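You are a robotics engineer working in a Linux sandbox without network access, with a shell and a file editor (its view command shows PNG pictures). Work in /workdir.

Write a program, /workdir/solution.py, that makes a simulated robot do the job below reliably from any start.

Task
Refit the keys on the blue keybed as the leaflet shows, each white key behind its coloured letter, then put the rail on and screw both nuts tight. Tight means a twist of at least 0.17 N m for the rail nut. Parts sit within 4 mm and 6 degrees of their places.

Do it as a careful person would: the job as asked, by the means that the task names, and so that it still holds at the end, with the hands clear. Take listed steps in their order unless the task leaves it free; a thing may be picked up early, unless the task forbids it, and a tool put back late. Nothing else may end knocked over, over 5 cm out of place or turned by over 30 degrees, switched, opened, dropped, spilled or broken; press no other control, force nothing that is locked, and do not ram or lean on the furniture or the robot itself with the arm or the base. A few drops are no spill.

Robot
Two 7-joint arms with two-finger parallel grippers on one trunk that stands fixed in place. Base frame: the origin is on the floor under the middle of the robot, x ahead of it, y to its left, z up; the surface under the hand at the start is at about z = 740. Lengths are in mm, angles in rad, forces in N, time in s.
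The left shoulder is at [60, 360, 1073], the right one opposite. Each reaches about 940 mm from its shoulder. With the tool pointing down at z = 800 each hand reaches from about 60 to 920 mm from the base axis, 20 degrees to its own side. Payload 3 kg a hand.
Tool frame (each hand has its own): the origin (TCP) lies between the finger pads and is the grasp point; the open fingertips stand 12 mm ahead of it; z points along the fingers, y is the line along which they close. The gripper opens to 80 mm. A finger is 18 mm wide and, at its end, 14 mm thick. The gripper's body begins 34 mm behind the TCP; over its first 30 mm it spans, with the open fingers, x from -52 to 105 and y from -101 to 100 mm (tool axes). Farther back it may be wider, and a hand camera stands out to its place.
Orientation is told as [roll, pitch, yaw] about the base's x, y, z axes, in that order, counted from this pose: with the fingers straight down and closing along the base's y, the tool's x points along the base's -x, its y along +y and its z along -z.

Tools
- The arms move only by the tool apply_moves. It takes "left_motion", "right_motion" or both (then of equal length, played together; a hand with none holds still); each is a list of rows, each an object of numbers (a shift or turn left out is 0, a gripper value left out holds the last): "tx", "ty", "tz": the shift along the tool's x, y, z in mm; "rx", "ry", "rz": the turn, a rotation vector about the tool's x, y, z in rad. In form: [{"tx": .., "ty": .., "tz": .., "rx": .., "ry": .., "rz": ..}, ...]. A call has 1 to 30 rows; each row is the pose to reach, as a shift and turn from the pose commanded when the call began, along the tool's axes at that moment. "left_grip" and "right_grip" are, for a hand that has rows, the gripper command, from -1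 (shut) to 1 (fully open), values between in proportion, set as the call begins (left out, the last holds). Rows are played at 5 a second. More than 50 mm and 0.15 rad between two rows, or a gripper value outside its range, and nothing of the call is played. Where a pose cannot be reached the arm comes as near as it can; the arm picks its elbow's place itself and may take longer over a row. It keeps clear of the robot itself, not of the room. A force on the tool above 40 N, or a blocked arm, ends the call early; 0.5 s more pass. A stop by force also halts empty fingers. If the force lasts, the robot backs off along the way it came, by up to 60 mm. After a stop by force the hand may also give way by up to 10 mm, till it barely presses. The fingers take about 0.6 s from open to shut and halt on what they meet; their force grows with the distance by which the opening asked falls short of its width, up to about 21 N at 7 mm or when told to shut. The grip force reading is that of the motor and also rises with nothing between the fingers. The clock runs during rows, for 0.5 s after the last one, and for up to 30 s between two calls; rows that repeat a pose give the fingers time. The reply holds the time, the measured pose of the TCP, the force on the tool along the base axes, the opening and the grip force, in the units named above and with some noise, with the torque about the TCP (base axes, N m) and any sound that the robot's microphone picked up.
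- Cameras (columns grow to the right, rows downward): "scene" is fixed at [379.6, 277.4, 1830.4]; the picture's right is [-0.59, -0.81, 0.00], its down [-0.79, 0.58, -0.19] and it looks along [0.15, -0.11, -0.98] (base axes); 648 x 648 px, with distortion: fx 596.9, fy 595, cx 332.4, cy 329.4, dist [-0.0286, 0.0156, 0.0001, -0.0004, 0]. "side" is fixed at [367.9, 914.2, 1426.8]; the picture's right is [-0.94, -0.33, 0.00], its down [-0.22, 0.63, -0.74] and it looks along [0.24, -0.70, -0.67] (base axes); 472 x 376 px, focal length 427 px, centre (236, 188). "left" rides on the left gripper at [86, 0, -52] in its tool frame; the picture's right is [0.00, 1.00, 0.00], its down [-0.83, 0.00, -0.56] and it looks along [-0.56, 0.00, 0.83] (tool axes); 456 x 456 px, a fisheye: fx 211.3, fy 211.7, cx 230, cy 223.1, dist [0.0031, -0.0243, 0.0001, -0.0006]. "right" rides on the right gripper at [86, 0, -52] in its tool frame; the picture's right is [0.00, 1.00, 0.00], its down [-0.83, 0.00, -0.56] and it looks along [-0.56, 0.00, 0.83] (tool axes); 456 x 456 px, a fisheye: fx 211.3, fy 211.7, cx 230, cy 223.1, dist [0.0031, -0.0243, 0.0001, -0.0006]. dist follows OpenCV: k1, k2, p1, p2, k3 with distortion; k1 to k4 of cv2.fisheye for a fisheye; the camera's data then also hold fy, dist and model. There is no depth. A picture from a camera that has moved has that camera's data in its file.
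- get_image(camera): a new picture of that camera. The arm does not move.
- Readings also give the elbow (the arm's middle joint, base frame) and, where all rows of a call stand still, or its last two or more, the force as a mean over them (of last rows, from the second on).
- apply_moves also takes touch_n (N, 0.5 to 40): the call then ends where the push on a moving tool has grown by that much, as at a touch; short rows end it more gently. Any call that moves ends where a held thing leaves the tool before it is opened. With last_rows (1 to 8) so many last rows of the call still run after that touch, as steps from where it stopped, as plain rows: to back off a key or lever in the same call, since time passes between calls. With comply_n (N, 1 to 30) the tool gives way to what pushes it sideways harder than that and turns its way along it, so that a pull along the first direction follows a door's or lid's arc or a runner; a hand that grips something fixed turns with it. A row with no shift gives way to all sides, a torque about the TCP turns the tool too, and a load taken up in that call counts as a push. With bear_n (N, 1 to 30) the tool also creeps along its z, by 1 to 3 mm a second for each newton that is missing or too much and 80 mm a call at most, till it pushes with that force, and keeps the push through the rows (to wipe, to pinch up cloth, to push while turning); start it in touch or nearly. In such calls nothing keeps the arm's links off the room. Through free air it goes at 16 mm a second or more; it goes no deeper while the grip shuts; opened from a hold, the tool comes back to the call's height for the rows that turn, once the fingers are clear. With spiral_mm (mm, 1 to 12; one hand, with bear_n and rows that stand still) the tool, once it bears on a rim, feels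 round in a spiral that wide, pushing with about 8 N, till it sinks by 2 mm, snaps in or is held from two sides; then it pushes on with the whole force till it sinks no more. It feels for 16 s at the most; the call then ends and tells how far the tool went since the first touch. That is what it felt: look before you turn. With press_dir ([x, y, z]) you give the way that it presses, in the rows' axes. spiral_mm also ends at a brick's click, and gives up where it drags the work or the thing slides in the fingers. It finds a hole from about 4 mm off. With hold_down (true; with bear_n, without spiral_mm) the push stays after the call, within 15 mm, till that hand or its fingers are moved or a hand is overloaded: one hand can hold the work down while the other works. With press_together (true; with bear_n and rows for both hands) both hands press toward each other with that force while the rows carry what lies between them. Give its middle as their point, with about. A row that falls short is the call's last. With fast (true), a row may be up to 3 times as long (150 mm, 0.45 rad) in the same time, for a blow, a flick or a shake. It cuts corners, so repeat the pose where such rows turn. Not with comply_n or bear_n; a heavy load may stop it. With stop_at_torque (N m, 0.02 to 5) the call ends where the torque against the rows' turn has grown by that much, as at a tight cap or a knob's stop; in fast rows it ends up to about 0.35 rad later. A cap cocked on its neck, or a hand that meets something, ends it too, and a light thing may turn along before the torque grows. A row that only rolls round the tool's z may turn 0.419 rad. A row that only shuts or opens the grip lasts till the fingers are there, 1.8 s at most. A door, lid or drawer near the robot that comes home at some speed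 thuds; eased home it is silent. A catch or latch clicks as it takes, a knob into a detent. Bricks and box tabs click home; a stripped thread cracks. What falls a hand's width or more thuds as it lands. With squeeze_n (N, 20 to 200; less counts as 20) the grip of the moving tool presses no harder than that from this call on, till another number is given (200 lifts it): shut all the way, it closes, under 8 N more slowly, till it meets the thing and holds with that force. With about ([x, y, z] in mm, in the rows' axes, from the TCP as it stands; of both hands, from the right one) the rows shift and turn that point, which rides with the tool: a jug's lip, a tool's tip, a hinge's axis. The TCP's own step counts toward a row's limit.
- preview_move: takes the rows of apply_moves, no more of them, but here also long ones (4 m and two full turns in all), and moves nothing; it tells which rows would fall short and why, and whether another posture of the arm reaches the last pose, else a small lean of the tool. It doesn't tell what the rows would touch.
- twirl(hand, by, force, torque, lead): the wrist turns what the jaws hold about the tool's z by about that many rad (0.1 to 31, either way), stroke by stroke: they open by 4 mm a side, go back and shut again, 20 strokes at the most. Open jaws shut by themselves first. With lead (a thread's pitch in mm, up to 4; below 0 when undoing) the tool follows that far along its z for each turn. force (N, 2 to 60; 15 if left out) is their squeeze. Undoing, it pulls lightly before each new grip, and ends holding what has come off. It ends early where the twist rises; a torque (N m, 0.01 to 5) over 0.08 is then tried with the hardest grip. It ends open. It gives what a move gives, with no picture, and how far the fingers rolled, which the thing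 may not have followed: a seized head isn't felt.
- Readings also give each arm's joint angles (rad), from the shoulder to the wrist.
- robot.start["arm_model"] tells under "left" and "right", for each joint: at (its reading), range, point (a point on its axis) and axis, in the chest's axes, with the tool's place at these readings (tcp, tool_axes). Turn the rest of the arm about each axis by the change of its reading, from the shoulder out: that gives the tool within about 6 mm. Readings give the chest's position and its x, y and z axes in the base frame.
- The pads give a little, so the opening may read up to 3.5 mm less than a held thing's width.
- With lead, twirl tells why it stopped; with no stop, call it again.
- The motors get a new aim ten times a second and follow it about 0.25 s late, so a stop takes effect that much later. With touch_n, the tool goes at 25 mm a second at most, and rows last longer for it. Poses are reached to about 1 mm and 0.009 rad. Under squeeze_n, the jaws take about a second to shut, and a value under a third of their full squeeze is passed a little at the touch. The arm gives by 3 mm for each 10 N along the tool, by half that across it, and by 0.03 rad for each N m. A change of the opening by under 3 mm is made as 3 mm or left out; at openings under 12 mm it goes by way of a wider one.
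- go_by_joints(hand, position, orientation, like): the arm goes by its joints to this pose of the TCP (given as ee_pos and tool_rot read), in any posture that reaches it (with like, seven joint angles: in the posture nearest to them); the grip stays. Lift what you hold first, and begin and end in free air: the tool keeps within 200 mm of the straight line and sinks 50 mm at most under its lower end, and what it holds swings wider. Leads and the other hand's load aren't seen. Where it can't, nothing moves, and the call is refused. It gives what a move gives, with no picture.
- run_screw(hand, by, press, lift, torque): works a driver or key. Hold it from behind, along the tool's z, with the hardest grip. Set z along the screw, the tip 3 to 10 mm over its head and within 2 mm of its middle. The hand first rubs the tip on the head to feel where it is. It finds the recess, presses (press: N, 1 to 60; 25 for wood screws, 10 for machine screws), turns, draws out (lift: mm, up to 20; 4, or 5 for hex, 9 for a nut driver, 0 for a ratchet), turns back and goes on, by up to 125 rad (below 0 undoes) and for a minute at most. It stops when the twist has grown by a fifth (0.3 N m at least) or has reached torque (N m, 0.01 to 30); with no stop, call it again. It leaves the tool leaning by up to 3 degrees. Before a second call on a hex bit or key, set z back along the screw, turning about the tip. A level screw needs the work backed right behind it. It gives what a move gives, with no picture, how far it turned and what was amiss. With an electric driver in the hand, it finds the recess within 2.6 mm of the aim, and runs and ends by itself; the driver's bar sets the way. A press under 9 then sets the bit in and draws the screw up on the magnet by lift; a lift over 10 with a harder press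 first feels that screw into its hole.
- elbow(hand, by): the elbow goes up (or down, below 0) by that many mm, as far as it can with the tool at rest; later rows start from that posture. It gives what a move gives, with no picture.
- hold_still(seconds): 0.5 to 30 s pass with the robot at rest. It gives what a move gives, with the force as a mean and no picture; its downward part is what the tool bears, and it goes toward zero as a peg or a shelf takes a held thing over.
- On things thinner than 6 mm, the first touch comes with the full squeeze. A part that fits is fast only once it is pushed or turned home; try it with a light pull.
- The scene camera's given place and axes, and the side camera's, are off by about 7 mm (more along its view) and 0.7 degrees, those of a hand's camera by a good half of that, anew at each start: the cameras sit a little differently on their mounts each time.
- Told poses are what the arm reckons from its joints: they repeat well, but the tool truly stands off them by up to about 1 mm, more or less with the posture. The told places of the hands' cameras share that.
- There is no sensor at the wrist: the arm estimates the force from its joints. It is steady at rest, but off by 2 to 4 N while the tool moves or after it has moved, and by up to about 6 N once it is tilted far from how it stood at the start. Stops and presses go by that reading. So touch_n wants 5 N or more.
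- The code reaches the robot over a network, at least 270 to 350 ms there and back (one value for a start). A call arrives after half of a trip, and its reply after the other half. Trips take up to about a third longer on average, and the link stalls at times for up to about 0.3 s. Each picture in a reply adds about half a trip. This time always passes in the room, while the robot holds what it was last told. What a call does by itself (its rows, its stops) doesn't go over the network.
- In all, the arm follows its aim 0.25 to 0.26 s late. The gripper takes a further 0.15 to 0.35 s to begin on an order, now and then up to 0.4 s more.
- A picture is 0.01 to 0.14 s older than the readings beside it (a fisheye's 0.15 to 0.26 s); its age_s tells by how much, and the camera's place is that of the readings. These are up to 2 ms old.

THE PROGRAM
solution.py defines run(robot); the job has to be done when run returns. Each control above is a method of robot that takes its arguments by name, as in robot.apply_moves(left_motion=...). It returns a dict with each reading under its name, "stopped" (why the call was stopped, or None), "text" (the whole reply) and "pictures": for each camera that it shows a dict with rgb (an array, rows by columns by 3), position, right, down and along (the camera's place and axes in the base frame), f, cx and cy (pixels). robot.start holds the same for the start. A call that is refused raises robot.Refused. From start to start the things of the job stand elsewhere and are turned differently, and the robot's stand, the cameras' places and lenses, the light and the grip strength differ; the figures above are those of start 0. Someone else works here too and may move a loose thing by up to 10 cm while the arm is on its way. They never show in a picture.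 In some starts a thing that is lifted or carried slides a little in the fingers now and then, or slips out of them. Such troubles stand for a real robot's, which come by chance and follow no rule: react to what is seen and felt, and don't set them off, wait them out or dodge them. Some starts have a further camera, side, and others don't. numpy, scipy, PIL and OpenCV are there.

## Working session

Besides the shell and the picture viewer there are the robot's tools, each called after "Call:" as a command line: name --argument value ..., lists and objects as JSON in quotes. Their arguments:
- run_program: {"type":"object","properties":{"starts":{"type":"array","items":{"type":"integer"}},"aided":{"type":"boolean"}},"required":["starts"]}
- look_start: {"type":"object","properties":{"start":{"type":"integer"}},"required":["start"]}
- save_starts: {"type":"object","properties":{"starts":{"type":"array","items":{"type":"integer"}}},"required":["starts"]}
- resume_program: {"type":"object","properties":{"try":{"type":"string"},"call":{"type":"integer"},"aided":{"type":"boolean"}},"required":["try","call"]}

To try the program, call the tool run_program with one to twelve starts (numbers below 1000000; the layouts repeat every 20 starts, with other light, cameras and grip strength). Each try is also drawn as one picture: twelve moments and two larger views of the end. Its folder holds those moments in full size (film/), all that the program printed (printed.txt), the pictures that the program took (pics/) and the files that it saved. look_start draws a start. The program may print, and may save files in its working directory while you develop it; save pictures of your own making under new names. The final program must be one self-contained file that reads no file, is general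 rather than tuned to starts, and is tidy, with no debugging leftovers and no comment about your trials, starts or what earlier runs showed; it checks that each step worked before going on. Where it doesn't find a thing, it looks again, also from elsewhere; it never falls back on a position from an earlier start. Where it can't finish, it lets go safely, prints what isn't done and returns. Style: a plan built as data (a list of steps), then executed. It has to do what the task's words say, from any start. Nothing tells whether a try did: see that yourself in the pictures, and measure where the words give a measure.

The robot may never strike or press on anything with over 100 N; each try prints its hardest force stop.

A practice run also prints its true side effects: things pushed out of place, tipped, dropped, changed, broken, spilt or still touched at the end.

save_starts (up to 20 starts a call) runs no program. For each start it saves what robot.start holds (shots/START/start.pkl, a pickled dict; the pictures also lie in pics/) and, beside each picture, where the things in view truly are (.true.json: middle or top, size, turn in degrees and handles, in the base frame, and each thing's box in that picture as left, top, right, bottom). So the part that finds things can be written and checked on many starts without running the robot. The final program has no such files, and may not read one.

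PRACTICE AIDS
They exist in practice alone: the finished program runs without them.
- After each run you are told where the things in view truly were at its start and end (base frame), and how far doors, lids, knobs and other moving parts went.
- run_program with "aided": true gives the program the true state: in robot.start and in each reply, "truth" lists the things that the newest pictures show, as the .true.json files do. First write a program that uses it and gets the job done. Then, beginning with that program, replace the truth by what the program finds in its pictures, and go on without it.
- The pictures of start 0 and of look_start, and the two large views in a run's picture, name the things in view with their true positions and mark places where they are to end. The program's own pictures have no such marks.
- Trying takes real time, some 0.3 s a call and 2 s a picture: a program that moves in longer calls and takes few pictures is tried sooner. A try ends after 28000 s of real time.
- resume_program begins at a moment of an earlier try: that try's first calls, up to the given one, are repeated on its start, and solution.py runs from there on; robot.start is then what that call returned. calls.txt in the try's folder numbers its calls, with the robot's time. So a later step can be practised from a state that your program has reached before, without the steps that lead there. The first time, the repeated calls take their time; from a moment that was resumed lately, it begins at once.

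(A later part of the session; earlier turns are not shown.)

```bash
cd /workdir; cat src/d_bench.py src/e_arm.py
```

```text
# ---------------------------------------------------------------- what lies where

TABLE = 740.0
GOOD_MATCH = {'bed': 0.52, 'white': 0.64, 'black': 0.56, 'rail': 0.6, 'nut': 0.55, 'leaflet': 0.4}
# Doubts: how far a thing may be off along and about its own axes.
UNSURE = np.array([5, 5, 4, 0.015, 0.015, 0.05])
NUDGED = np.array([2, 2, 0.7, 0.004, 0.01, 0.015])
TUMBLED = np.array([6, 6, 8, 0.1, 0.2, 0.07])
IN_HAND = np.array([0.5, 3, 2, 0.04, 0.01, 0.005])
SEATED = np.array([0.5, 1, 1.5, 0.015, 0.01, 0.005])
LEAFLET_UNSURE = np.array([45, 45, 0, 0, 0, 0.13])
BED_UNSURE = np.array([6, 6, 3, 0.002, 0.002, 0.04])
BED_NUDGED = np.array([1.5, 1.5, 0.5, 0.001, 0.001, 0.01])


def well_seen(thing):
    return thing.match > GOOD_MATCH[thing.shape.kind]


def lying(shape, level, roll=0.0):
    """A thing that lies on a level, rolled about its long axis."""
    lowest = carry(pose(ry=roll), shape.corners)[:, 2].min()
    return Thing(shape, pose(z=level - lowest, ry=roll))


def miss(thing, place):
    """How far a thing's farthest corner is off a pose."""
    corners = thing.shape.corners * ((0, 0, 1) if thing.shape is NUT else 1)
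    return min(np.abs(carry(np.linalg.inv(twin) @ thing.place, corners) - corners).max()
               for twin in twins(thing.shape, place))


class Bench:
    """The bed with the parts that are fitted, the leaflet, and the loose parts whose places are known."""

    def __init__(self):
        self.bed = Thing(BED, pose(z=TABLE))
        self.leaflet = Thing(LEAFLET, pose(2000, 0, TABLE))
        self.fitted = {}
        self.loose = []

    @property
    def things(self):
        return [self.bed, self.leaflet] + self.loose

    @property
    def level(self):
        return self.bed.place[2, 3]

    def solids(self, but=None):
        return Solids([thing for thing in self.things if thing is not but])

    def seats(self, shape):
        """The poses that the next part of a shape may take on the bed."""
        name = next(name for name, part in PARTS.items() if part.shape is shape and name not in self.fitted)
        return twins(shape, self.bed.place @ PARTS[name].seat)

    def set_fitted(self, name, seat):
        """Note where on the bed a part sits; None takes it off."""
        self.fitted.pop(name, None)
        if seat is not None:
            self.fitted[name] = seat
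        self.bed.riders = [(PARTS[name].shape, seat) for name, seat in self.fitted.items()]

    def missing(self):
        """The shapes of the parts that are neither fitted nor found."""
        shapes = [part.shape for name, part in PARTS.items() if name not in self.fitted]
        for thing in self.loose:
            shapes.remove(thing.shape)
        return shapes

    def track(self, thing, views, doubt):
        """Fit a thing near its known pose. The pose changes only if the pictures show it there."""
        before, results = thing.place, []
        for coarse in (False, True):
            thing.place = before
            if coarse:
                snap(thing, views, self.things, doubt * 2)
            fit([thing], views, self.things, [doubt], jitter=len(views) > 1)
            results.append((thing.match - 0.1 * coarse, thing.match, thing.place))
        _, thing.match, place = max(results, key=lambda result: result[0])
        thing.place = place if well_seen(thing) else before
        return well_seen(thing)

    def sits(self, name, views):
        """Whether the pictures show a part on its seat; None where they cannot tell."""
        shape, known = PARTS[name].shape, self.fitted.get(name)
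        seat = self.bed.place @ (PARTS[name].seat if known is None else known)
        if shape is BLACK:  # from straight above, its empty slot looks just as dark
            eyes = [carry(np.linalg.inv(seat), view.place[:3, 3]) for view in views]
            views = [view for view, eye in zip(views, eyes) if abs(eye[0]) > 0.5 * (eye[2] - 30)]
        thing = Thing(shape, seat)
        self.set_fitted(name, None)
        fit([thing], views, self.things, [SEATED], reaches=(2.5, 1.5))
        self.set_fitted(name, known)
        self.last = round(thing.match, 2), round(thing.evidence), round(miss(thing, seat), 1)  #D
        if thing.match > 0.53:
            return bool(miss(thing, seat) < 3)
        return False if thing.evidence < -2.5 else None

    def review(self, views):
        """Bring up to date which parts are fitted."""
        for name, (shape, seat) in PARTS.items():
            if name in self.fitted:
                if self.sits(name, views) is False:
                    print('  review: off', name, self.last)  #D
                    self.set_fitted(name, None)
            elif shape in self.missing() and self.sits(name, views):
                print('  review: on', name, self.last)  #D
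                self.set_fitted(name, seat)

    def find_leaflet(self, views):
        """If the pictures do not show where it stands, keep clear of all the room behind the bed."""
        x, y = self.bed.place[:2, 3]
        self.leaflet.place = pose(x + 190, y, self.level)
        if not self.track(self.leaflet, views, LEAFLET_UNSURE / 2):
            self.leaflet.place = pose(x + 145, y, self.level)
        print('leaflet', self.leaflet.place[:3, 3].round(), round(heading(self.leaflet.place), 2), round(self.leaflet.match, 2))  #D

    def find_bed(self, views, middle, radius, calibrate=False):
        top, before = TopView(views, middle - radius, middle + radius), self.bed.place
        self.bed.place = pose(z=self.level)
        for place in top.search(self.bed, 2):
            self.bed.place = place
            snap(self.bed, views, [], BED_UNSURE)
            fit([self.bed], views, [], [BED_UNSURE], True, calibrate, reaches=(8, 6, 4, 2.5, 1.5))
            print('bed', self.bed.place[:3, 3].round(1), round(self.bed.match, 2))  #D
            if well_seen(self.bed):
                return True
        self.bed.place = before
        return False

    def find_loose(self, views, low, high, lies=((6, 0.0),), doubt=UNSURE):
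        """Search the pictures for the missing parts, lying at these heights over the table and rolls."""
        top, missing, found = TopView(views, low, high), self.missing(), []
        for (height, roll), shape in itertools.product(lies, dict.fromkeys(missing)):
            things = (Thing(shape, place) for place in top.search(lying(shape, self.level + height, roll), 40))
            things = (thing for thing in things if self.on_table(thing, top) and not self.buried(thing, 0.4))
            for place in [thing.place for thing in itertools.islice(things, missing.count(shape) + 3)]:
                for turn in (0, np.pi) if shape is BLACK else (0,):
                    thing = Thing(shape, pose(*place[:3, 3], rz=turn) @ pose(*-place[:3, 3]) @ place)
                    snap(thing, views, self.things, doubt)
                    fit([thing], views, self.things, [doubt], reaches=(5, 4, 2.5, 1.5))
                    found += [thing] * bool(well_seen(thing) and self.on_table(thing, top))
        for thing in sorted(found, key=lambda thing: -thing.match):
            took = thing.shape in self.missing() and not self.buried(thing, 0.1)  #D
            print('  found', took, thing.shape.kind, thing.place[:3, 3].round(), round(thing.match, 2), round(thing.ground, 2))  #D
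            if thing.shape in self.missing() and not self.buried(thing, 0.1):
                self.loose.append(thing)

    def find_fallen(self, views, low, high):
        """Search for the missing parts in any lie: tilted, rolled over, or on the bed."""
        lies = [(height, quarters * np.pi / 2) for height in (5, 27, 47) for quarters in range(4)]
        self.find_loose(views, low, high, lies, TUMBLED)

    def on_bed(self, thing):
        points = carry(np.linalg.inv(self.bed.place), thing.skin())
        return (np.abs(points[:, :2]) < (112, 100)).all(axis=1).any()

    def on_table(self, thing, top):
        """Whether a thing is in full view, with table, mat or known things round it (and not the leaflet, say)."""
        skin = thing.skin()
        ring = np.vstack([skin[::4] + step for step in grid((-22, 22), (-22, 22), (0,))])
        ring[:, 2] = self.level + 10
        ground = top.paint_at('mat', ring) + top.paint_at('wood', ring) > 0.3
        ground |= self.solids().distance(ring) < 12
        thing.ground = ground.mean()  #D
        return ground.mean() > 0.5 and any(view.shows(skin).mean() > 0.85 for view in top.views)

    def buried(self, thing, share):
        """Whether more than a share of a thing lies within known things or under the table's top."""
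        skin = thing.skin()
        core = (skin + np.median(skin, axis=0) * [0, 0, 1]) / [1, 1, 2]
        inside = self.solids().distance(core) < 0.5
        return np.mean(inside | (core[:, 2] < self.level)) > share

    def calibrate(self, views):
        """Fit all things and the cameras' mounts together."""
        doubts = [BED_UNSURE] + [UNSURE] * len(self.loose)
        fit([self.bed] + self.loose, views, [], doubts, jitter=True, calibrate=True)


# ---------------------------------------------------------------- moving

DOWN = np.diag([-1.0, 1.0, -1.0, 1.0])  # the tool's pose at zero roll, pitch and yaw
UP = np.array([0.0, 0.0, 1.0])
FINGERTIP = 12.0


class Trouble(Exception):
    """Something did not go as planned; the step has to look again and start over."""


def tool_pose(x, y, z, yaw=0.0, lean=0.0, roll=0.0):
    """Fingers down, then leaned so that they point away from the hand camera, rolled sideways and turned."""
    return pose(x, y, z, rz=yaw) @ pose(rx=roll) @ pose(ry=-lean) @ DOWN


def raised(place, by):
    return pose(z=by) @ place


def at_height(place, z):
    return raised(place, z - place[2, 3])


def wrapped(angle):
    return (angle + np.pi) % (2 * np.pi) - np.pi


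class Arm:
    UPPER_ARM, FOREARM, FOREARM_BEND, WRIST_OFFSET, HAND_LENGTH = 326.5, 392.5, 0.21, 88.0, 207.0

    def __init__(self, robot, name):
        self.robot, self.name, self.side = robot, name, 1 if name == 'left' else -1
        self.camera, self.parked = Camera(), False
        self.held = self.hold = self.refuge = None  # the thing in the fingers, its hold, and where to leave it
        model = robot.start['arm_model'][name]
        self.shoulder = np.add(robot.start['chest position'], model['point'][1])
        sense = -np.sign(np.dot(model['axis'][6], model['tool_axes'][2]))
        self.wrist_middle, self.wrist_range = sense * np.mean(model['range'][6]), np.ptp(model['range'][6]) / 2
        self.read(robot.start)

    def read(self, reply):
        self.reply, self.opening = reply, reply[self.name + '_width']
        self.place = np.eye(4)
        self.place[:3, :3] = Rotation.from_euler('xyz', reply[self.name + '_tool_rot']).as_matrix()
        self.place = pose(*reply[self.name + '_ee_pos']) @ self.place @ DOWN
        if reply['stopped']: print('  STOP', self.name, self.place[:3, 3], reply['stopped'], reply[self.name + '_force'])  #D
        if self.held:
            self.held.place = self.place @ np.linalg.inv(self.hold.tool)
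            if self.opening < self.hold.width - 7:
                raise Trouble('the part slipped out of the fingers')

    def posture(self, place):
        """With the elbow up: the reach left at a tool pose, and the last joint's angle from its middle."""
        axis, forearm = place[:3, 2], place[:3, 3] - self.shoulder
        for _ in range(2):
            wrist = place[:3, 3] - self.HAND_LENGTH * axis - self.shoulder
            wrist -= self.WRIST_OFFSET * unit(forearm - (forearm @ axis) * axis)
            span = np.linalg.norm(wrist)
            cosine = (self.FOREARM ** 2 + span ** 2 - self.UPPER_ARM ** 2) / (2 * self.FOREARM * span)
            dip = np.arccos(min(cosine, 1)) + self.FOREARM_BEND - np.arcsin(wrist[2] / span)
            forearm = unit(wrist * (1, 1, 0)) * np.cos(dip) - UP * np.sin(dip)
        turn = np.arctan2(-forearm @ place[:3, 1], -forearm @ place[:3, 0])
        return self.UPPER_ARM + self.FOREARM - span, wrapped(turn - self.wrist_middle)

    def spare(self, place):
        """The reach to spare at a tool pose; below zero where the arm cannot take it."""
        reach, turn = self.posture(place)
        return min(reach, 100 * (self.wrist_range - abs(turn)))

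    def angles(self, place):
        """A tool pose as its position, its tilt and its yaw, which is counted on through the wrist's range."""
        turn = Rotation.from_matrix((place @ DOWN)[:3, :3])
        yaw = 2 * np.arctan2(*turn.as_quat()[2:])
        dx, dy = place[:2, 3] - self.shoulder[:2]
        about = np.arctan2(dy, dx) + self.wrist_middle + self.posture(place)[1]
        return np.r_[place[:3, 3], (turn * Rotation.from_rotvec(-yaw * UP)).as_rotvec(), about + wrapped(yaw - about)]

    def between(self, start, end, pace):
        ends = self.angles(start), self.angles(end)
        span = ends[1] - ends[0]
        count = 1 + int(max(np.linalg.norm(span[:3]) / pace, np.linalg.norm(span[3:]) / 0.13))
        return [pose(*row[:6]) @ pose(rz=row[6]) @ DOWN for row in np.linspace(*ends, count + 1)[1:]]

    def rows(self, way):
        return [dict(zip(('tx', 'ty', 'tz', 'rx', 'ry', 'rz'), offset(self.place, place).tolist())) for place in way]

    def play(self, way, opening=None, **options):
        options[self.name + '_motion'] = self.rows(way)
        if opening is not None:
            options[self.name + '_grip'] = float(np.clip(opening / 40 - 1, -1, 1))
        self.parked = False
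        self.read(self.robot.apply_moves(**options))
        return not self.reply['stopped']

    def move(self, *targets, pace=45, opening=None):
        """Go through free air by way of the targets."""
        targets, short = list(targets), 0
        while short < 3:
            legs = [self.between(a, b, pace) for a, b in zip([self.place] + targets, targets)]
            way = sum(legs, [])
            if not self.play(way[:20] + way[-1:] * (len(way) <= 20), opening):
                raise Trouble(f'the {self.name} arm was stopped: {self.reply["stopped"]}')
            if np.linalg.norm(offset(self.place, way[:20][-1]) * [1, 1, 1, 100, 100, 100]) > 4:
                print('  SHORT', self.name, offset(self.place, way[:20][-1]).round(2), self.place[:3, 3].round(), self.reply[self.name + '_joint angles'])  #D
                short += 1
                if short == 2:
                    self.raise_elbow()
            elif len(way) <= 20:
                return
            targets = targets[min(np.searchsorted(np.cumsum([len(leg) for leg in legs]), 21), len(targets) - 1):]
        raise Trouble(f'the {self.name} arm cannot reach its aim')

    def raise_elbow(self):
        self.read(self.robot.elbow(hand=self.name, by=200))
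        print('  elbow', self.reply[self.name + '_joint angles'], self.reply['text'][:60] if self.reply['stopped'] else '')  #D

    def elbow_drift(self):
        """How far the elbow has wandered out of the upright plane through shoulder and wrist."""
        wrist = self.place[:3, 3] - self.HAND_LENGTH * self.place[:3, 2]
        return abs(unit(np.cross(wrist - self.shoulder, UP)) @ (self.reply[self.name + '_elbow'] - self.shoulder))

    def settle(self, target):
        """Take out what is left of the way to a pose."""
        for _ in range(3):
            self.play(self.between(self.place, target, 20) + [target])
            if np.linalg.norm(offset(self.place, target) * [1, 1, 0.5, 20, 40, 80]) < 0.35:
                break

    def feel(self, target, opening=None, force=6):
        """Go slowly toward a pose and stop at a touch. Tells how much of the way is left."""
        self.play(self.between(self.place, target, 10)[-30:], opening, touch_n=force)
        return np.linalg.norm(target[:3, 3] - self.place[:3, 3])

    def search_hole(self):
        """With the held part resting on a stud's end, feel round till it slips over."""
        self.play([self.place] * 2, bear_n=7, spiral_mm=3.5, press_dir=(-self.place[2, :3]).tolist())

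    def grip(self, opening):
        self.play([self.place], opening)

    def close_on(self, thing, hold):
        """Shut the fingers on a thing. If they do not stop at its width, they open again."""
        opening = self.opening
        self.grip(0)
        if not -4 < self.opening - hold.width < 2:
            print('  width', self.opening, hold.width)  #D
            self.grip(opening)
            raise Trouble('the fingers did not close on the part')
        self.held, self.hold = thing, hold._replace(tool=np.linalg.inv(thing.place) @ self.place)

    def let_go(self, play=5):
        thing, self.held = self.held, None
        self.grip(self.hold.width + play)
        return thing

    def load(self, opening=None):
        """The hand with what it holds, as one thing."""
        hand = Thing(hand_shape(round(max(self.opening, opening or 0))), self.place)
        hand.riders = [(self.held.shape, np.linalg.inv(self.hold.tool))] if self.held else []
        return hand

    def look(self):
        picture = self.robot.get_image(camera=self.name)['pictures'][self.name]
        return View(picture, self.camera, self.place, self.opening)


# ---------------------------------------------------------------- ways to hold a part

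Hold = namedtuple('Hold', 'cost tool width')  # tool: the tool's pose in the part's frame
Grasp = namedtuple('Grasp', 'cost arm start hold')  # start: the part's pose as the fingers take it
# Along a part: the best place to take it, and the first and last from which it can be fitted.
HOLD_SPANS = {'white': (10, -26, 46), 'black': (0, -45, 15), 'rail': (0, -75, 75), 'nut': (0, 0, 0)}
HOLD_DEPTHS = {'white': 8.5, 'black': 8.5, 'rail': 9.5, 'nut': 10.5}
SPARE = 12.0


def roll_of(thing):
    """How a thing lies: by how many quarter turns it is rolled about its long axis, and by what angle more."""
    if thing.shape is NUT:
        return 2 * (thing.place[2, 2] < -0.3), 0.0
    roll = np.arctan2(-thing.place[2, 0], thing.place[2, 2])
    quarters = round(roll / (np.pi / 2))
    return quarters % 4, roll - quarters * np.pi / 2


def lies_level(thing):
    return thing.place[2, 2] > np.cos(0.2)


def levelled(thing):
    """A thing's pose without the slight tilt that closing fingers take out anyway."""
    quarters, rest = roll_of(thing)
    middle = pose(z=thing.shape.corners[:, 2].max() / 2)
    if thing.shape is NUT and abs(thing.place[2, 2]) > 0.985:
        return pose(*(thing.place @ middle)[:3, 3], ry=quarters * np.pi / 2) @ np.linalg.inv(middle)
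    return thing.place @ middle @ pose(ry=-np.clip(rest, -0.25, 0.25)) @ np.linalg.inv(middle)


@functools.lru_cache
def holds(shape, quarters=0, anywhere=False):
    """The holds on a part that lies rolled by so many quarter turns: those fit for seating it, or all."""
    best, first, last = HOLD_SPANS[shape.kind]
    leans, rolls = (0, 0.12, 0.24, -0.12, -0.24, -0.4), (0,)
    if anywhere:
        leans, rolls = (0, 0.15, 0.3, 0.5, -0.15, -0.3, -0.55) + (-0.8, -1.1) * (shape is NUT), (0, -0.14, 0.14)
        first, last = np.array([-1, 1]) * (shape is not NUT) * (shape.corners[:, 1].max() - 7)
    turn, found = pose(ry=quarters * np.pi / 2), []
    for y in np.linspace(first, last, 1 + int(last - first) // 11):
        pinched = [body for body in shape.solid if body.corners[:, 1].min() < y + 10 > y - 10 < body.corners[:, 1].max()]
        if len(pinched) > 1 and shape is not NUT and anywhere:
            continue
        body = carry(turn, pinched[0].corners)
        middle, width = (body[:, 0].min() + body[:, 0].max()) / 2, np.ptp(body[:, 0])
        depth = min(HOLD_DEPTHS[shape.kind], np.ptp(carry(turn, shape.corners)[:, 2]) - 2.5)
        for lean, flip, roll in itertools.product(leans, (0, 1)[:1 + (shape.sweep > np.pi)], rolls):
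            z = body[:, 2].max() - depth + FINGERTIP * np.cos(lean) + 7 * abs(np.sin(lean))
            tool = np.linalg.inv(turn) @ tool_pose(middle, y, z, np.pi * (0.5 + flip), lean, roll)
            found.append(Hold(abs(y - best) / 10 + 5 * abs(lean) + 15 * flip * (not anywhere) + 100 * abs(roll), tool, width))
    return sorted(found, key=lambda hold: hold.cost)


def strain(arm, tool):
    """What it costs an arm to take a tool pose."""
    reach, turn = arm.posture(tool)
    spare = min(reach, 100 * (arm.wrist_range - abs(turn)))
    return np.inf if spare < SPARE else max(0, 40 - spare) / 4 + abs(turn) + 10 * np.arccos(min(-tool[2, 2], 1))


def easiest(arm, hold, places):
    """Of several poses of a held part, the one that strains the arm least, after that strain."""
    return min(((strain(arm, place @ hold.tool), place) for place in places), key=lambda choice: choice[0])


def grasps(arms, thing, goals=None):
    """The ways to take a thing, the easiest first; with goals, only those that bring it to one of them."""
    found, starts = [], twins(thing.shape, levelled(thing))
    for arm, hold in itertools.product(arms, holds(thing.shape, roll_of(thing)[0], goals is None)):
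        cost = hold.cost + 2 * arm.parked + (easiest(arm, hold, goals)[0] if goals else 0)
        if cost < np.inf:
            found += [Grasp(cost + strain(arm, start @ hold.tool), arm, start, hold) for start in starts]
    return sorted((grasp for grasp in found if grasp.cost < np.inf), key=lambda grasp: grasp.cost)


def meetings(tools, middle):
    """Poses in mid-air for a part that both hands hold, the left one from the left."""
    across = unit(tools[1][:3, 2] - tools[0][:3, 2])
    down = tools[0][:3, 2] + tools[1][:3, 2] + 0.01 * tools[0][:3, 1]
    up = -unit(down - (down @ across) * across)
    frame = np.eye(4)
    frame[:3, :3] = np.cross(across, up), across, up
    frame = frame @ pose(*-(tools[0][:3, 3] + tools[1][:3, 3]) / 2)
    return [pose(*middle, rz=yaw) @ pose(ry=pitch) @ frame
            for yaw, pitch in grid((0, -0.4, 0.4), np.arange(12) * np.pi / 6)]
```

```bash
cd /workdir; sed -n 1,290p src/f_job.py
```

```text
# ---------------------------------------------------------------- the job

LOOK_HEIGHT = 115.0  # of the tool over the table: the fingertips clear the studs
CARRY_HEIGHT = 46.0  # of a carried part's underside: it clears any key that lies on a mat
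NUT_TORQUE = 0.23
EVERYWHERE = 'everywhere'


class Job:
    def __init__(self, robot):
        self.robot, self.bench = robot, Bench()
        self.arms = [Arm(robot, name) for name in ('left', 'right')]
        self.done, self.attempt = set(), 0
        self.doubted = None  # the point at which to look again if there is trouble
        self.balked = []  # the points at which the fingers met something unknown

    # -- getting about

    def other(self, arm):
        return self.arms[arm is self.arms[0]]

    def go(self, arm, target, opening=None):
        """Go to a pose over all that is on the table, no higher than needed, bending toward the robot if that helps."""
        solids, ways = self.bench.solids(), []
        load = carry(np.linalg.inv(arm.place), arm.load(opening).skin())
        floor = self.bench.level + (CARRY_HEIGHT if arm.held else LOOK_HEIGHT - FINGERTIP - 3)
        for first, last in ((0, 0), (0, 55), (55, 0), (55, 55), (110, 0), (0, 110), (110, 110)):
            corners = [arm.place, pose(-first) @ arm.place, pose(-last) @ target, target]
            corners = [corner for corner, needed in zip(corners, (True, first, last, True)) if needed]
            flat = [at_height(corner, 0) for corner in corners]
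            places = flat[:1] + [place for leg in zip(flat, flat[1:]) for place in arm.between(*leg, 10)]
            points = np.vstack([carry(place, load) for place in places])
            z = max(floor - points[:, 2].min(), solids.lift(points, 8), min(arm.place[2, 3], target[2, 3]))
            ways.append((z + 0.2 * (first + last), [raised(corner, max(0, z - corner[2, 3])) for corner in corners]))
            if z < max(floor - points[:, 2].min(), min(arm.place[2, 3], target[2, 3])) + 10:
                break
        way = min(ways, key=lambda way: way[0])[1]
        if opening is not None and way[0][2, 3] > arm.place[2, 3] + 3:
            arm.move(way.pop(0))
        stops = [place for before, place in zip([arm.place] + way, way + [target]) if np.abs(place - before).max() > 1e-3]
        arm.move(*stops or [target], opening=opening, pace=30 if arm.held else 45)

    def park(self, arm):
        if not arm.parked:
            self.go(arm, tool_pose(400, 560 * arm.side, TABLE + 280), None if arm.held else 80)
            if arm.elbow_drift() > 60:
                arm.raise_elbow()
            arm.parked = True

    def travel(self, arm, target, opening=80):
        """Bring an empty hand to a pose, with the other arm out of the way."""
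        self.park(self.other(arm))
        self.go(arm, target, opening)

    # -- looking

    def view_from(self, arm, place):
        """A picture from a pose, or from the nearest one toward the shoulder that is in reach and has room."""
        solids, inward = self.bench.solids(), unit((arm.shoulder - place[:3, 3]) * (1, 1, 0))
        places = (pose(*inward * way) @ start for start in (place, tool_pose(*place[:3, 3])) for way in range(0, 600, 10))
        place = next(place for place in places if arm.spare(place) > 25 and solids.gap(Thing(hand_shape(80), place)) > 12)
        self.travel(arm, place)
        return arm.look()

    def nearest_arm(self, point):
        return max(self.arms, key=lambda arm: min(arm.spare(tool_pose(*point)), 100) + 30 * (not arm.parked))

    def views_around(self, point):
        arm = self.nearest_arm(point)
        return [self.view_from(arm, tool_pose(point[0] + dx, point[1] + dy, self.bench.level + z, yaw))
                for dx, dy, z, yaw in ((10, 85, 150, -0.7), (-50, 0, 190, 0), (10, -85, 150, 0.7))]

    def view_of_bed(self, x, y=25, arm=None):
        place = self.bench.bed.place @ tool_pose(x, y, LOOK_HEIGHT, np.pi / 2)
        return self.view_from(arm or self.nearest_arm(place[:3, 3]), place)

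    def sweep(self):
        """Pictures of the bed and of the table on both sides of it, from varied places and angles."""
        x, y = self.bench.bed.place[:2, 3]
        stations = ((-20, 420, 190, 0, 0), (-50, 310, 160, 0.35, 1.2), (-20, 270, 190, 0, 0),
                    (-30, 130, 210, 0, 0), (-60, 100, 160, -0.35, -1.3), (-60, 0, 160, 0, -0.5))
        return [self.view_from(arm, tool_pose(x + dx, y + arm.side * dy, TABLE + z, arm.side * yaw, 0, arm.side * roll))
                for arm in self.arms[::-1] for dx, dy, z, roll, yaw in stations]

    def spot_bed(self):
        """Get the rough places of bed and leaflet: from the room's camera, or else from the hands held high."""
        for arm in self.arms:
            self.park(arm)
        if self.attempt == 0:
            views = [View(self.robot.get_image(camera='scene')['pictures']['scene'], Camera())]
        else:
            views = [self.view_from(arm, tool_pose(420 + 20 * self.attempt, arm.side * y, TABLE + 330))
                     for arm in self.arms for y in (300, 60)]
        for camera in {view.camera for view in views}:
            camera.balance(views)
        places = TopView(views, (300, -600), (1000, 600)).search(Thing(BED, pose(z=TABLE)), 1)
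        if not places:
            raise Trouble('the keybed is not to be seen')
        self.bench.bed.place = places[0]
        return views

    def survey(self, _):
        bench = self.bench
        overviews = self.spot_bed()
        views, middle = self.sweep(), bench.bed.place[:2, 3]
        for arm in self.arms:
            arm.camera.balance(views)
        if not bench.find_bed(views, middle, 200, calibrate=True):
            raise Trouble('the keybed is not where it seemed to be')
        bench.find_leaflet(overviews + views)
        bench.loose = []
        bench.find_loose(views, middle - (330, 640), middle + (290, 640))
        bench.calibrate(views)
        print('survey', bench.bed.place[:3, 3].round(1), round(heading(bench.bed.place), 3), [a.camera.error.round(3) for a in self.arms], 'missing', [s.kind for s in bench.missing()])  #D

    def review_bed(self):
        """Look at the bed from both sides: where it stands, and which parts sit on it."""
        bench = self.bench
        views = [self.view_of_bed(x) for x in (-65, 65)]
        if not bench.track(bench.bed, views, BED_NUDGED):
            middle = bench.bed.place[:3, 3]
            if not bench.find_bed(self.views_around(middle), middle[:2], 260):
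                raise Trouble('the keybed is not to be seen')
            views = [self.view_of_bed(x) for x in (-65, 65)]
            bench.track(bench.bed, views, BED_NUDGED)
        bench.review(views)
        return views

    def look_again(self, point=None):
        """Bring up to date what is known around a point, or of the whole table."""
        bench, views = self.bench, []
        print('  look again', point)  #D
        middle, size = (bench.bed.place[:2, 3], np.array([330, 640])) if point is None else (point[:2], np.array([260, 260]))
        near_bed = np.linalg.norm(bench.bed.place[:2, 3] - middle) < 220
        if near_bed:
            views = self.review_bed()
            if not bench.missing() and np.linalg.norm(bench.bed.place[:2, 3] - middle) < 110:
                return
        views += self.sweep() if point is None else self.views_around(point)
        for thing in list(bench.loose):
            if (np.abs(thing.place[:2, 3] - middle) < size - 90).all() and not bench.track(thing, views, NUDGED):
                bench.loose.remove(thing)
        bench.find_loose(views, middle - size, middle + size)
        if bench.missing():
            bench.find_fallen(views, middle - size, middle + size)

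    def find(self, shape):
        """The loose things of a shape. Any that lie on the bed come first, and then alone."""
        bench = self.bench
        things = [thing for thing in bench.loose if thing.shape is shape]
        if not things:
            self.doubted = EVERYWHERE
            raise Trouble('the part is not to be seen')
        return [thing for thing in things if bench.on_bed(thing)] or things

    def see_bed(self, views):
        if not self.bench.track(self.bench.bed, views, BED_NUDGED):
            self.doubted = self.bench.bed.place[:3, 3]
            raise Trouble('the keybed is not where it was')

    # -- taking and putting down

    def opening_for(self, solids, tool, width):
        """An opening with which the hand has room at a pose."""
        for play in (14, 9, 5):
            hand = Thing(hand_shape(round(width + play)), tool)
            if carry(tool, hand.shape.solid[4].corners)[:, 2].min() > self.bench.level + 16:
                if hand.skin()[:, 2].min() > self.bench.level + 1 and solids.gap(hand, 2) > 1.5:
                    return width + play
        return None

    def clear(self, thing, found):
        """Those grasps that leave room for the hand."""
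        solids = self.bench.solids(but=thing)
        for grasp in found:
            tool = grasp.start @ grasp.hold.tool
            if all(np.linalg.norm(tool[:3, 3] - point) > 14 for point in self.balked):
                if self.opening_for(solids, tool, grasp.hold.width):
                    yield grasp

    def pick(self, thing, grasp, refuge):
        arm, hold, bench = grasp.arm, grasp.hold, self.bench
        before = thing.place  #D
        self.doubted = thing.place[:3, 3]
        tool = grasp.start @ hold.tool
        self.travel(arm, at_height(tool, max(bench.level + LOOK_HEIGHT, tool[2, 3] + 60)))
        if not bench.track(thing, [arm.look()], NUDGED):
            raise Trouble('the part is not where it was')
        print('  pick', arm.name, 'moved', offset(before, thing.place).round(3), 'match', round(thing.match, 2), 'hold', offset(DOWN, hold.tool).round(2), 'spare', round(arm.spare(tool)))  #D
        start = min(twins(thing.shape, levelled(thing)), key=lambda twin: np.abs(twin - grasp.start)[:3, :3].sum())
        tool = start @ hold.tool
        opening = self.opening_for(bench.solids(but=thing), tool, hold.width)
        if opening is None:
            raise Trouble('there is no room for the fingers')
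        arm.move(tool @ pose(z=-35), opening=opening)
        left = arm.feel(tool)
        if not bench.track(thing, [arm.look()], NUDGED) or miss(thing, start) > 6:
            raise Trouble('the part is not between the fingers')
        print('  between', offset(start, thing.place).round(3), round(thing.match, 2))  #D
        self.balked.append(tool[:3, 3])
        if left > 2:
            raise Trouble('the fingers met something beside the part')
        thing.place = start @ pose(y=offset(start, thing.place)[1])
        arm.close_on(thing, hold)
        bench.loose.remove(thing)
        arm.refuge, self.balked = refuge, []

    def put_down(self, arm):
        """Set the held part on the free place that was chosen for it, by touch."""
        self.go(arm, raised(arm.refuge, 20) @ arm.hold.tool)
        arm.feel(raised(arm.refuge, -12) @ arm.hold.tool)
        self.doubted = arm.refuge[:3, 3]
        self.bench.loose.append(arm.let_go(9))

    # -- getting a part ready that cannot be fitted from where it lies

    def free_places(self, thing):
        """Level poses for a thing on bare mat or table, from which an arm can take it to its seat."""
        bench, seats = self.bench, self.bench.seats(thing.shape)
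        middle = (thing.place[:3, 3] + seats[0][:3, 3]) / 2 - (90, 0, 0)
        view = self.view_from(self.nearest_arm(middle), tool_pose(middle[0] + 20, middle[1], bench.level + 220))
        top, solids = TopView([view], middle[:2] - 340, middle[:2] + 340), bench.solids(but=thing)
        length = np.ptp(thing.shape.corners[:, 1])
        footprint = grid(np.linspace(-24, 24, 7), np.linspace(-10 - length / 2, 10 + length / 2, 20), [0])
        spots = sorted(grid(*[np.arange(-240, 241, 16)] * 2), key=np.linalg.norm)
        for (dx, dy), (paint, height), quarter in itertools.product(spots, (('mat', 9), ('wood', 0)), range(4)):
            place = pose(middle[0] + dx, middle[1] + dy, bench.level + height, rz=quarter * np.pi / 2)
            points = carry(place, footprint)
            if top.paint_at(paint, points).min() > 0.25 and solids.distance(points + (0, 0, 10)).min() > 5:
                onward = grasps(self.arms, Thing(thing.shape, place), seats)
                if any(grasp.cost < 17 for grasp in itertools.islice(self.clear(thing, onward[:10]), 1)):
                    yield place

    def passes(self, thing, grasp):
        """The ways to pass a part that lies rolled over into the other hand, which takes it from its top."""
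        giver, taker = grasp.arm, self.other(grasp.arm)
        hand = Solids([Thing(hand_shape(round(grasp.hold.width + 10)), grasp.hold.tool)])
        for hold in holds(thing.shape, 0, True):
            if hand.gap(Thing(hand_shape(round(hold.width + 14)), hold.tool), 10) > (2 if thing.shape is NUT else 9):
                tools = (grasp.hold.tool, hold.tool)[::giver.side]
                costs = [(sum(strain(arm, place @ tool) for arm, tool in zip(self.arms, tools)), place)
                         for place in meetings(tools, (520, 0, self.bench.level + 230))]
                cost, place = min(costs, key=lambda choice: choice[0])
                if cost < np.inf:
                    yield taker, hold, place

    def hand_over(self, giver, taker, hold, place):
        thing = giver.held
        self.doubted = place[:3, 3]
        self.go(giver, place @ giver.hold.tool)
        taker.move(thing.place @ hold.tool @ pose(z=-150), thing.place @ hold.tool @ pose(z=-45), opening=hold.width + 14)
        seen = Thing(thing.shape, thing.place)
        self.bench.track(seen, [taker.look()], IN_HAND[[2, 1, 0, 4, 4, 3]] + NUDGED)
        print('  meet', offset(thing.place, seen.place).round(3), round(seen.match, 2))  #D
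        try:
            if taker.feel(seen.place @ hold.tool) > 2.5:
                raise Trouble('the hands did not meet')
            taker.close_on(seen, hold)
        except Trouble:
            taker.move(taker.place @ pose(z=-120))
            raise
        taker.refuge = giver.refuge
        giver.let_go(10)
        giver.move(giver.place @ pose(z=-120))
        self.park(giver)

    def set_aside(self, thing):
        """Bring a thing to a free place, upright. If the fingers have no room beside it, move its neighbour."""
        found = list(itertools.islice(self.clear(thing, grasps(self.arms, thing)), 150))
        if not found:
            solids = Solids([thing])
            neighbours = [other for other in self.bench.loose if other is not thing and solids.gap(other, 30) < 25]
            thing = next((other for other in sorted(neighbours, key=solids.gap)
                          if any(self.clear(other, grasps(self.arms, other)))), None)
            if thing is None:
                self.balked = []
                raise Trouble('the part cannot be taken where it lies')
            return self.set_aside(thing)
        if roll_of(thing)[0]:
            ways = ((grasp, *way) for grasp in found for way in itertools.islice(self.passes(thing, grasp), 3))
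            ways = list(itertools.islice(ways, 15))
        else:
            ways = [(grasp, grasp.arm, grasp.hold, None) for grasp in found]
        solids = self.bench.solids(but=thing)
        for place in itertools.islice(self.free_places(thing), 40):
            for grasp, arm, hold, meeting in ways:
                cost, goal = easiest(arm, hold, twins(thing.shape, place))
                if cost < np.inf and self.opening_for(solids, goal @ hold.tool, hold.width):
                    print('  aside to', goal[:3, 3], round(heading(goal), 2), 'quarters', roll_of(thing), arm.name, offset(DOWN, hold.tool).round(2))  #D
                    self.pick(thing, grasp, goal if arm is grasp.arm else grasp.start)
```

```bash
cd /workdir; sed -n 290,560p src/f_job.py
```

```text
                    self.pick(thing, grasp, goal if arm is grasp.arm else grasp.start)
                    if arm is not grasp.arm:
                        self.hand_over(grasp.arm, arm, hold, meeting)
                        arm.refuge = goal
                    return self.put_down(arm)
        raise Trouble('there is no free place for the part')

    # -- fitting

    def see_held(self, arm):
        """Find the held part and the bed in one picture, so that the camera's errors drop out."""
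        thing, view = arm.held, arm.look()
        expected, bed_before = thing.place, self.bench.bed.place  #D
        self.bench.loose.append(thing)
        try:
            seen = self.bench.track(thing, [view], IN_HAND)
            self.see_bed([view])
        finally:
            self.bench.loose.remove(thing)
        print('  held', offset(expected, thing.place).round(3), round(thing.match, 2), 'bed', offset(bed_before, self.bench.bed.place).round(3), round(self.bench.bed.match, 2))  #D
        if not seen:
            raise Trouble('the part is not to be seen in the fingers')
        arm.hold = arm.hold._replace(tool=np.linalg.inv(thing.place) @ arm.place)

    def line_up(self, arm, hover):
        """Bring the held part to a pose over the bed, going by what the hand's camera shows."""
        # A black key's front end is hard to tell from its dark slot, but shows well over the white keys.
        viewed = pose(y=-14 * (arm.held.shape is BLACK)) @ hover
        for _ in range(3):
            self.go(arm, self.bench.bed.place @ viewed @ arm.hold.tool)
            self.see_held(arm)
            if miss(arm.held, self.bench.bed.place @ viewed) < 2.5:
                break

    def lower(self, arm, seat):
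        """Lower the held part over its pins or studs, as far as the fingers may go."""
        bed, shape = self.bench.bed, arm.held.shape
        on_studs = shape in (RAIL, NUT)
        hover = raised(seat, STUD_TOP + 9 - seat[2, 3] if on_studs else 29)
        for shift in ((0, 0), (0, 0), (0, 1.5), (0, -1.5), (1.2, 0), (-1.2, 0)):
            self.line_up(arm, hover)
            aim = bed.place @ pose(*shift)
            arm.settle(aim @ hover @ arm.hold.tool)
            # A key is let go with the fingertips just over its neighbours, and slides down its pins by itself.
            tips = carry(arm.hold.tool, grid((-9, 9), (0,), (FINGERTIP,)))[:, 2].min()
            rise = -1.5 if on_studs else shape.corners[:, 2].max() + 2.3 - tips
            goal = aim @ raised(seat, rise) @ arm.hold.tool
            arm.feel(goal)
            if on_studs and arm.place[2, 3] - goal[2, 3] > 5:
                arm.search_hole()
            print('  down: rise', round(rise, 1), 'left', offset(goal, arm.place)[:3].round(1), 'z', round(arm.place[2, 3], 1), 'F', arm.reply[arm.name + '_force'])  #D
            if arm.place[2, 3] - goal[2, 3] < (5 if on_studs else 2.5):
                return
            arm.move(at_height(arm.place, (aim @ hover @ arm.hold.tool)[2, 3]))
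        raise Trouble('the part does not go onto its pins')

    def see_seated(self, arm, name):
        """Look from aside whether a part sits on its seat, and whether the others still do."""
        bench, x = self.bench, PARTS[name].seat[0, 3]
        aside = 72 if PARTS[name].shape is BLACK else 45
        views = [self.view_of_bed(np.clip(x - aside * np.sign(x), -70, 70), arm=arm)]
        self.see_bed(views)
        seated = bench.sits(name, views)
        print('  seated', seated, bench.last, 'bed', round(bench.bed.match, 2))  #D
        if not seated:
            raise Trouble('the part is not seen to sit on its seat')
        others = list(bench.fitted)
        bench.set_fitted(name, PARTS[name].seat)
        for other in others:
            if bench.sits(other, views) is False:
                raise Trouble(f'{other} seems to have come off its seat')

    def fit_part(self, name):
        bench, shape = self.bench, PARTS[name].shape
        for _ in range(5):
            seats = bench.seats(shape)
            in_the_way = [thing for thing in bench.loose if bench.on_bed(thing)]
            things = sorted(self.find(shape), key=lambda thing: np.linalg.norm(thing.place[:3, 3] - seats[0][:3, 3]))
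            choices = [(grasp, thing) for thing in things if lies_level(thing) and not in_the_way
                       for grasp in itertools.islice(self.clear(thing, grasps(self.arms, thing, seats)), 1)]
            if choices:
                break
            self.set_aside((in_the_way + things)[0])
        else:
            raise Trouble('the part cannot be brought to its seat')
        grasp, thing = min(choices, key=lambda choice: choice[0].cost)
        arm, seat = grasp.arm, np.linalg.inv(bench.bed.place) @ easiest(grasp.arm, grasp.hold, seats)[1]
        self.pick(thing, grasp, grasp.start)
        self.lower(arm, seat)
        self.doubted = arm.let_go().place[:3, 3]
        self.see_seated(arm, name)

    def check_fitted(self, _):
        fitted = set(self.bench.fitted)
        self.doubted = self.bench.bed.place[:3, 3]
        self.review_bed()
        if fitted - set(self.bench.fitted):
            raise Trouble('a part is off its seat')

    # -- the nuts

    def over_stud(self, name):
        """The arm with the most reach to spare over a nut's stud, and its upright pose there."""
        point = (self.bench.bed.place @ PARTS[name].seat)[:3, 3] + (0, 0, 10)
        choices = [(arm, tool_pose(*point, -0.2 * arm.side)) for arm in self.arms]
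        return max(choices, key=lambda choice: min(choice[0].spare(choice[1]), 60) + 10 * (not choice[0].parked))

    def draw_bed_near(self, _):
        """Where an upright hand cannot reach a stud or turn freely over it, pull the bed a little nearer by that post."""
        bench = self.bench
        for name in ('left nut', 'right nut') * 2:
            arm, over = self.over_stud(name)
            leaflet = Solids([bench.leaflet])
            way = next(way for way in range(0, 200, 2) if arm.spare(pose(-way) @ over) > SPARE + 8
                       and leaflet.gap(Thing(SWEPT, pose(-way) @ over)) > 4)
            if not way:
                continue
            self.see_bed([self.view_of_bed(0, arm=arm)])
            before = bench.bed.place  #D
            post = bench.bed.place @ pose(*PARTS[name].seat[:2, 3], POST_TOP + 3)
            grips = [(post @ tool_pose(0, 0, 0, quarter * np.pi / 2, lean), 20 if quarter % 2 else 40)
                     for lean in (0, 0.12, -0.12, 0.24, -0.24, -0.4) for quarter in (1, 3, 0, 2)]
            grips = [(tool, width) for tool, width in grips if leaflet.gap(Thing(hand_shape(width + 12), tool)) > 8]
            tool, width = max(grips, key=lambda grip: min(arm.spare(grip[0]), SPARE))
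            self.travel(arm, at_height(tool, bench.level + LOOK_HEIGHT), width + 12)
            if arm.feel(tool) > 2:
                raise Trouble('the fingers met something beside the post')
            arm.grip(0)
            print('  pull', name, way, arm.name, arm.opening)  #D
            arm.play(arm.between(arm.place, pose(-way - 4) @ arm.place, 5), touch_n=30)
            arm.grip(width + 12)
            bench.bed.place = pose(*(arm.place[:2, 3] - tool[:2, 3]) * 0.75) @ bench.bed.place
            views = [self.view_from(arm, tool_pose(*bench.bed.place[:2, 3], bench.level + 160))]
            if not bench.track(bench.bed, views, BED_UNSURE):
                self.doubted = bench.bed.place[:3, 3]
                raise Trouble('the keybed did not follow')
            print('  pulled', offset(before, bench.bed.place).round(3))  #D

    def see_nut(self, arm, name):
        """Find a nut on its stud. Tells how far it stands over the rail."""
        bench, known = self.bench, self.bench.fitted[name]
        views = [self.view_of_bed(0.55 * known[0, 3], 40, arm)]
        self.see_bed(views)
        nut = Thing(NUT, bench.bed.place @ known)
        bench.set_fitted(name, None)
        seen = bench.track(nut, views, SEATED * (1, 0.5, 2, 1, 1, 1))
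        height = offset(bench.bed.place, nut.place)[2]
        bench.set_fitted(name, at_height(known, np.clip(height, RAIL_TOP, RAIL_TOP + THREAD_LENGTH)))
        print('  nut', seen, round(nut.match, 2), offset(bench.bed.place @ PARTS[name].seat, nut.place).round(2))  #D
        if not seen:
            raise Trouble('the nut is not to be seen on its stud')
        return height - RAIL_TOP

    def twirl(self, arm, name, by, torque):
        """Turn a nut down. Tells whether the twist rose to the torque, and how far the fingers rolled."""
        tool = tool_pose(*(self.bench.bed.place @ self.bench.fitted[name])[:3, 3] + (0, 0, 15.5), -0.2 * arm.side)
        self.travel(arm, raised(tool, 28), 36)
        arm.settle(raised(tool, 20))
        if arm.feel(tool) > 2:
            raise Trouble('the fingers met something beside the nut')
        arm.read(self.robot.twirl(hand=arm.name, by=by, force=20, torque=torque, lead=THREAD_PITCH))
        print('  twirl', round(arm.reply['clock']), arm.reply.get('fingers rolled'), (arm.place[:3, 3] - tool[:3, 3]).round(1), arm.reply[arm.name + '_torque'], [l for l in arm.reply['text'].splitlines() if 'sound' in l or 'heard' in l])  #D
        return 'rose to the torque' in arm.reply['text'], arm.reply.get('fingers rolled', by)

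    def tighten(self, name):
        """Turn a nut till it is down on the rail and resists the full twist, or the hardest grip slips on it."""
        arm, _ = self.over_stud(name)
        self.doubted = self.bench.bed.place[:3, 3]
        self.see_nut(arm, name)
        turned = 0
        while turned < 3 * np.pi * THREAD_LENGTH / THREAD_PITCH:
            resisted, rolled = self.twirl(arm, name, 20, NUT_TORQUE)
            turned += max(rolled, 3)
            down = self.see_nut(arm, name) < THREAD_LENGTH / 2
            if down and resisted:
                return
        if not down:
            raise Trouble('the nut does not go down its thread')

    # -- running the plan

    def recover(self):
        """After trouble: get the hands free and look again where things are in doubt."""
        doubts = [self.doubted]
        for arm in self.arms:
            if arm.held and arm.opening < arm.hold.width - 7:
                doubts, arm.held = [arm.held.place[:3, 3]], None
            elif arm.held:
                self.park(self.other(arm))
                self.put_down(arm)
                doubts.append(self.bench.bed.place[:3, 3])
        for point in doubts[-1:]:
            self.doubted = point
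            if point is not None:
                self.look_again(None if point is EVERYWHERE else point)

    def is_done(self, step):
        if step.action is Job.fit_part:
            return step.part in self.bench.fitted
        return step in self.done

    def execute(self, plan):
        """Always take the first step that is not done, so that a part which has come off is put back."""
        tries, troubled = dict.fromkeys(plan, 0), False
        while True:
            step = next((step for step in plan if not self.is_done(step)), None)
            if step is None or tries[step] == 8:
                return
            print(step, tries[step], round(max(arm.reply['clock'] for arm in self.arms)))  #D
            self.step = step  #D
            self.attempt, tries[step] = tries[step], tries[step] + 1
            try:
                if troubled:
                    self.recover()
                    troubled = False
                    if step is not next((step for step in plan if not self.is_done(step)), None):
                        continue
                self.doubted = None
                step.action(self, step.part)
                self.done.add(step)
            except (Trouble, self.robot.Refused) as trouble:
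                print(f'{step.title}: {trouble}')
                troubled = True

    def clear_hands(self):
        """Set down what is still held and take both arms out of the way."""
        for arm in sorted(self.arms, key=lambda arm: arm.held is not None):
            for action in (self.put_down,) * (arm.held is not None) + (self.park,):
                try:
                    action(arm)
                except (Trouble, self.robot.Refused) as trouble:
                    arm.held = None
                    print(f'clear the hands: {trouble}')


class Step(namedtuple('Step', 'title action part')):
    def __str__(self): return self.title  #D


PLAN = [
    Step('find the keybed and the parts', Job.survey, None),
    Step('have the keybed within reach', Job.draw_bed_near, None),
    *[Step(f'fit the white key {note}', Job.fit_part, note) for note in WHITE_NOTES],
    *[Step(f'fit the black key {note}', Job.fit_part, note) for note in BLACK_NOTES],
    Step('check the keys', Job.check_fitted, None),
    Step('put the rail on', Job.fit_part, 'rail'),
    Step('put the left nut on', Job.fit_part, 'left nut'),
    Step('put the right nut on', Job.fit_part, 'right nut'),
    Step('screw the left nut tight', Job.tighten, 'left nut'),
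    Step('screw the right nut tight', Job.tighten, 'right nut'),
    Step('check all parts', Job.check_fitted, None),
]


def run(robot):
    np.set_printoptions(precision=3, suppress=True, linewidth=200)  #D
    job = Job(robot)
    job.execute(PLAN)
    job.clear_hands()
    left = [step.title for step in PLAN if not job.is_done(step)]
    print('Not done: ' + '; '.join(left) if left else 'Done.')
```

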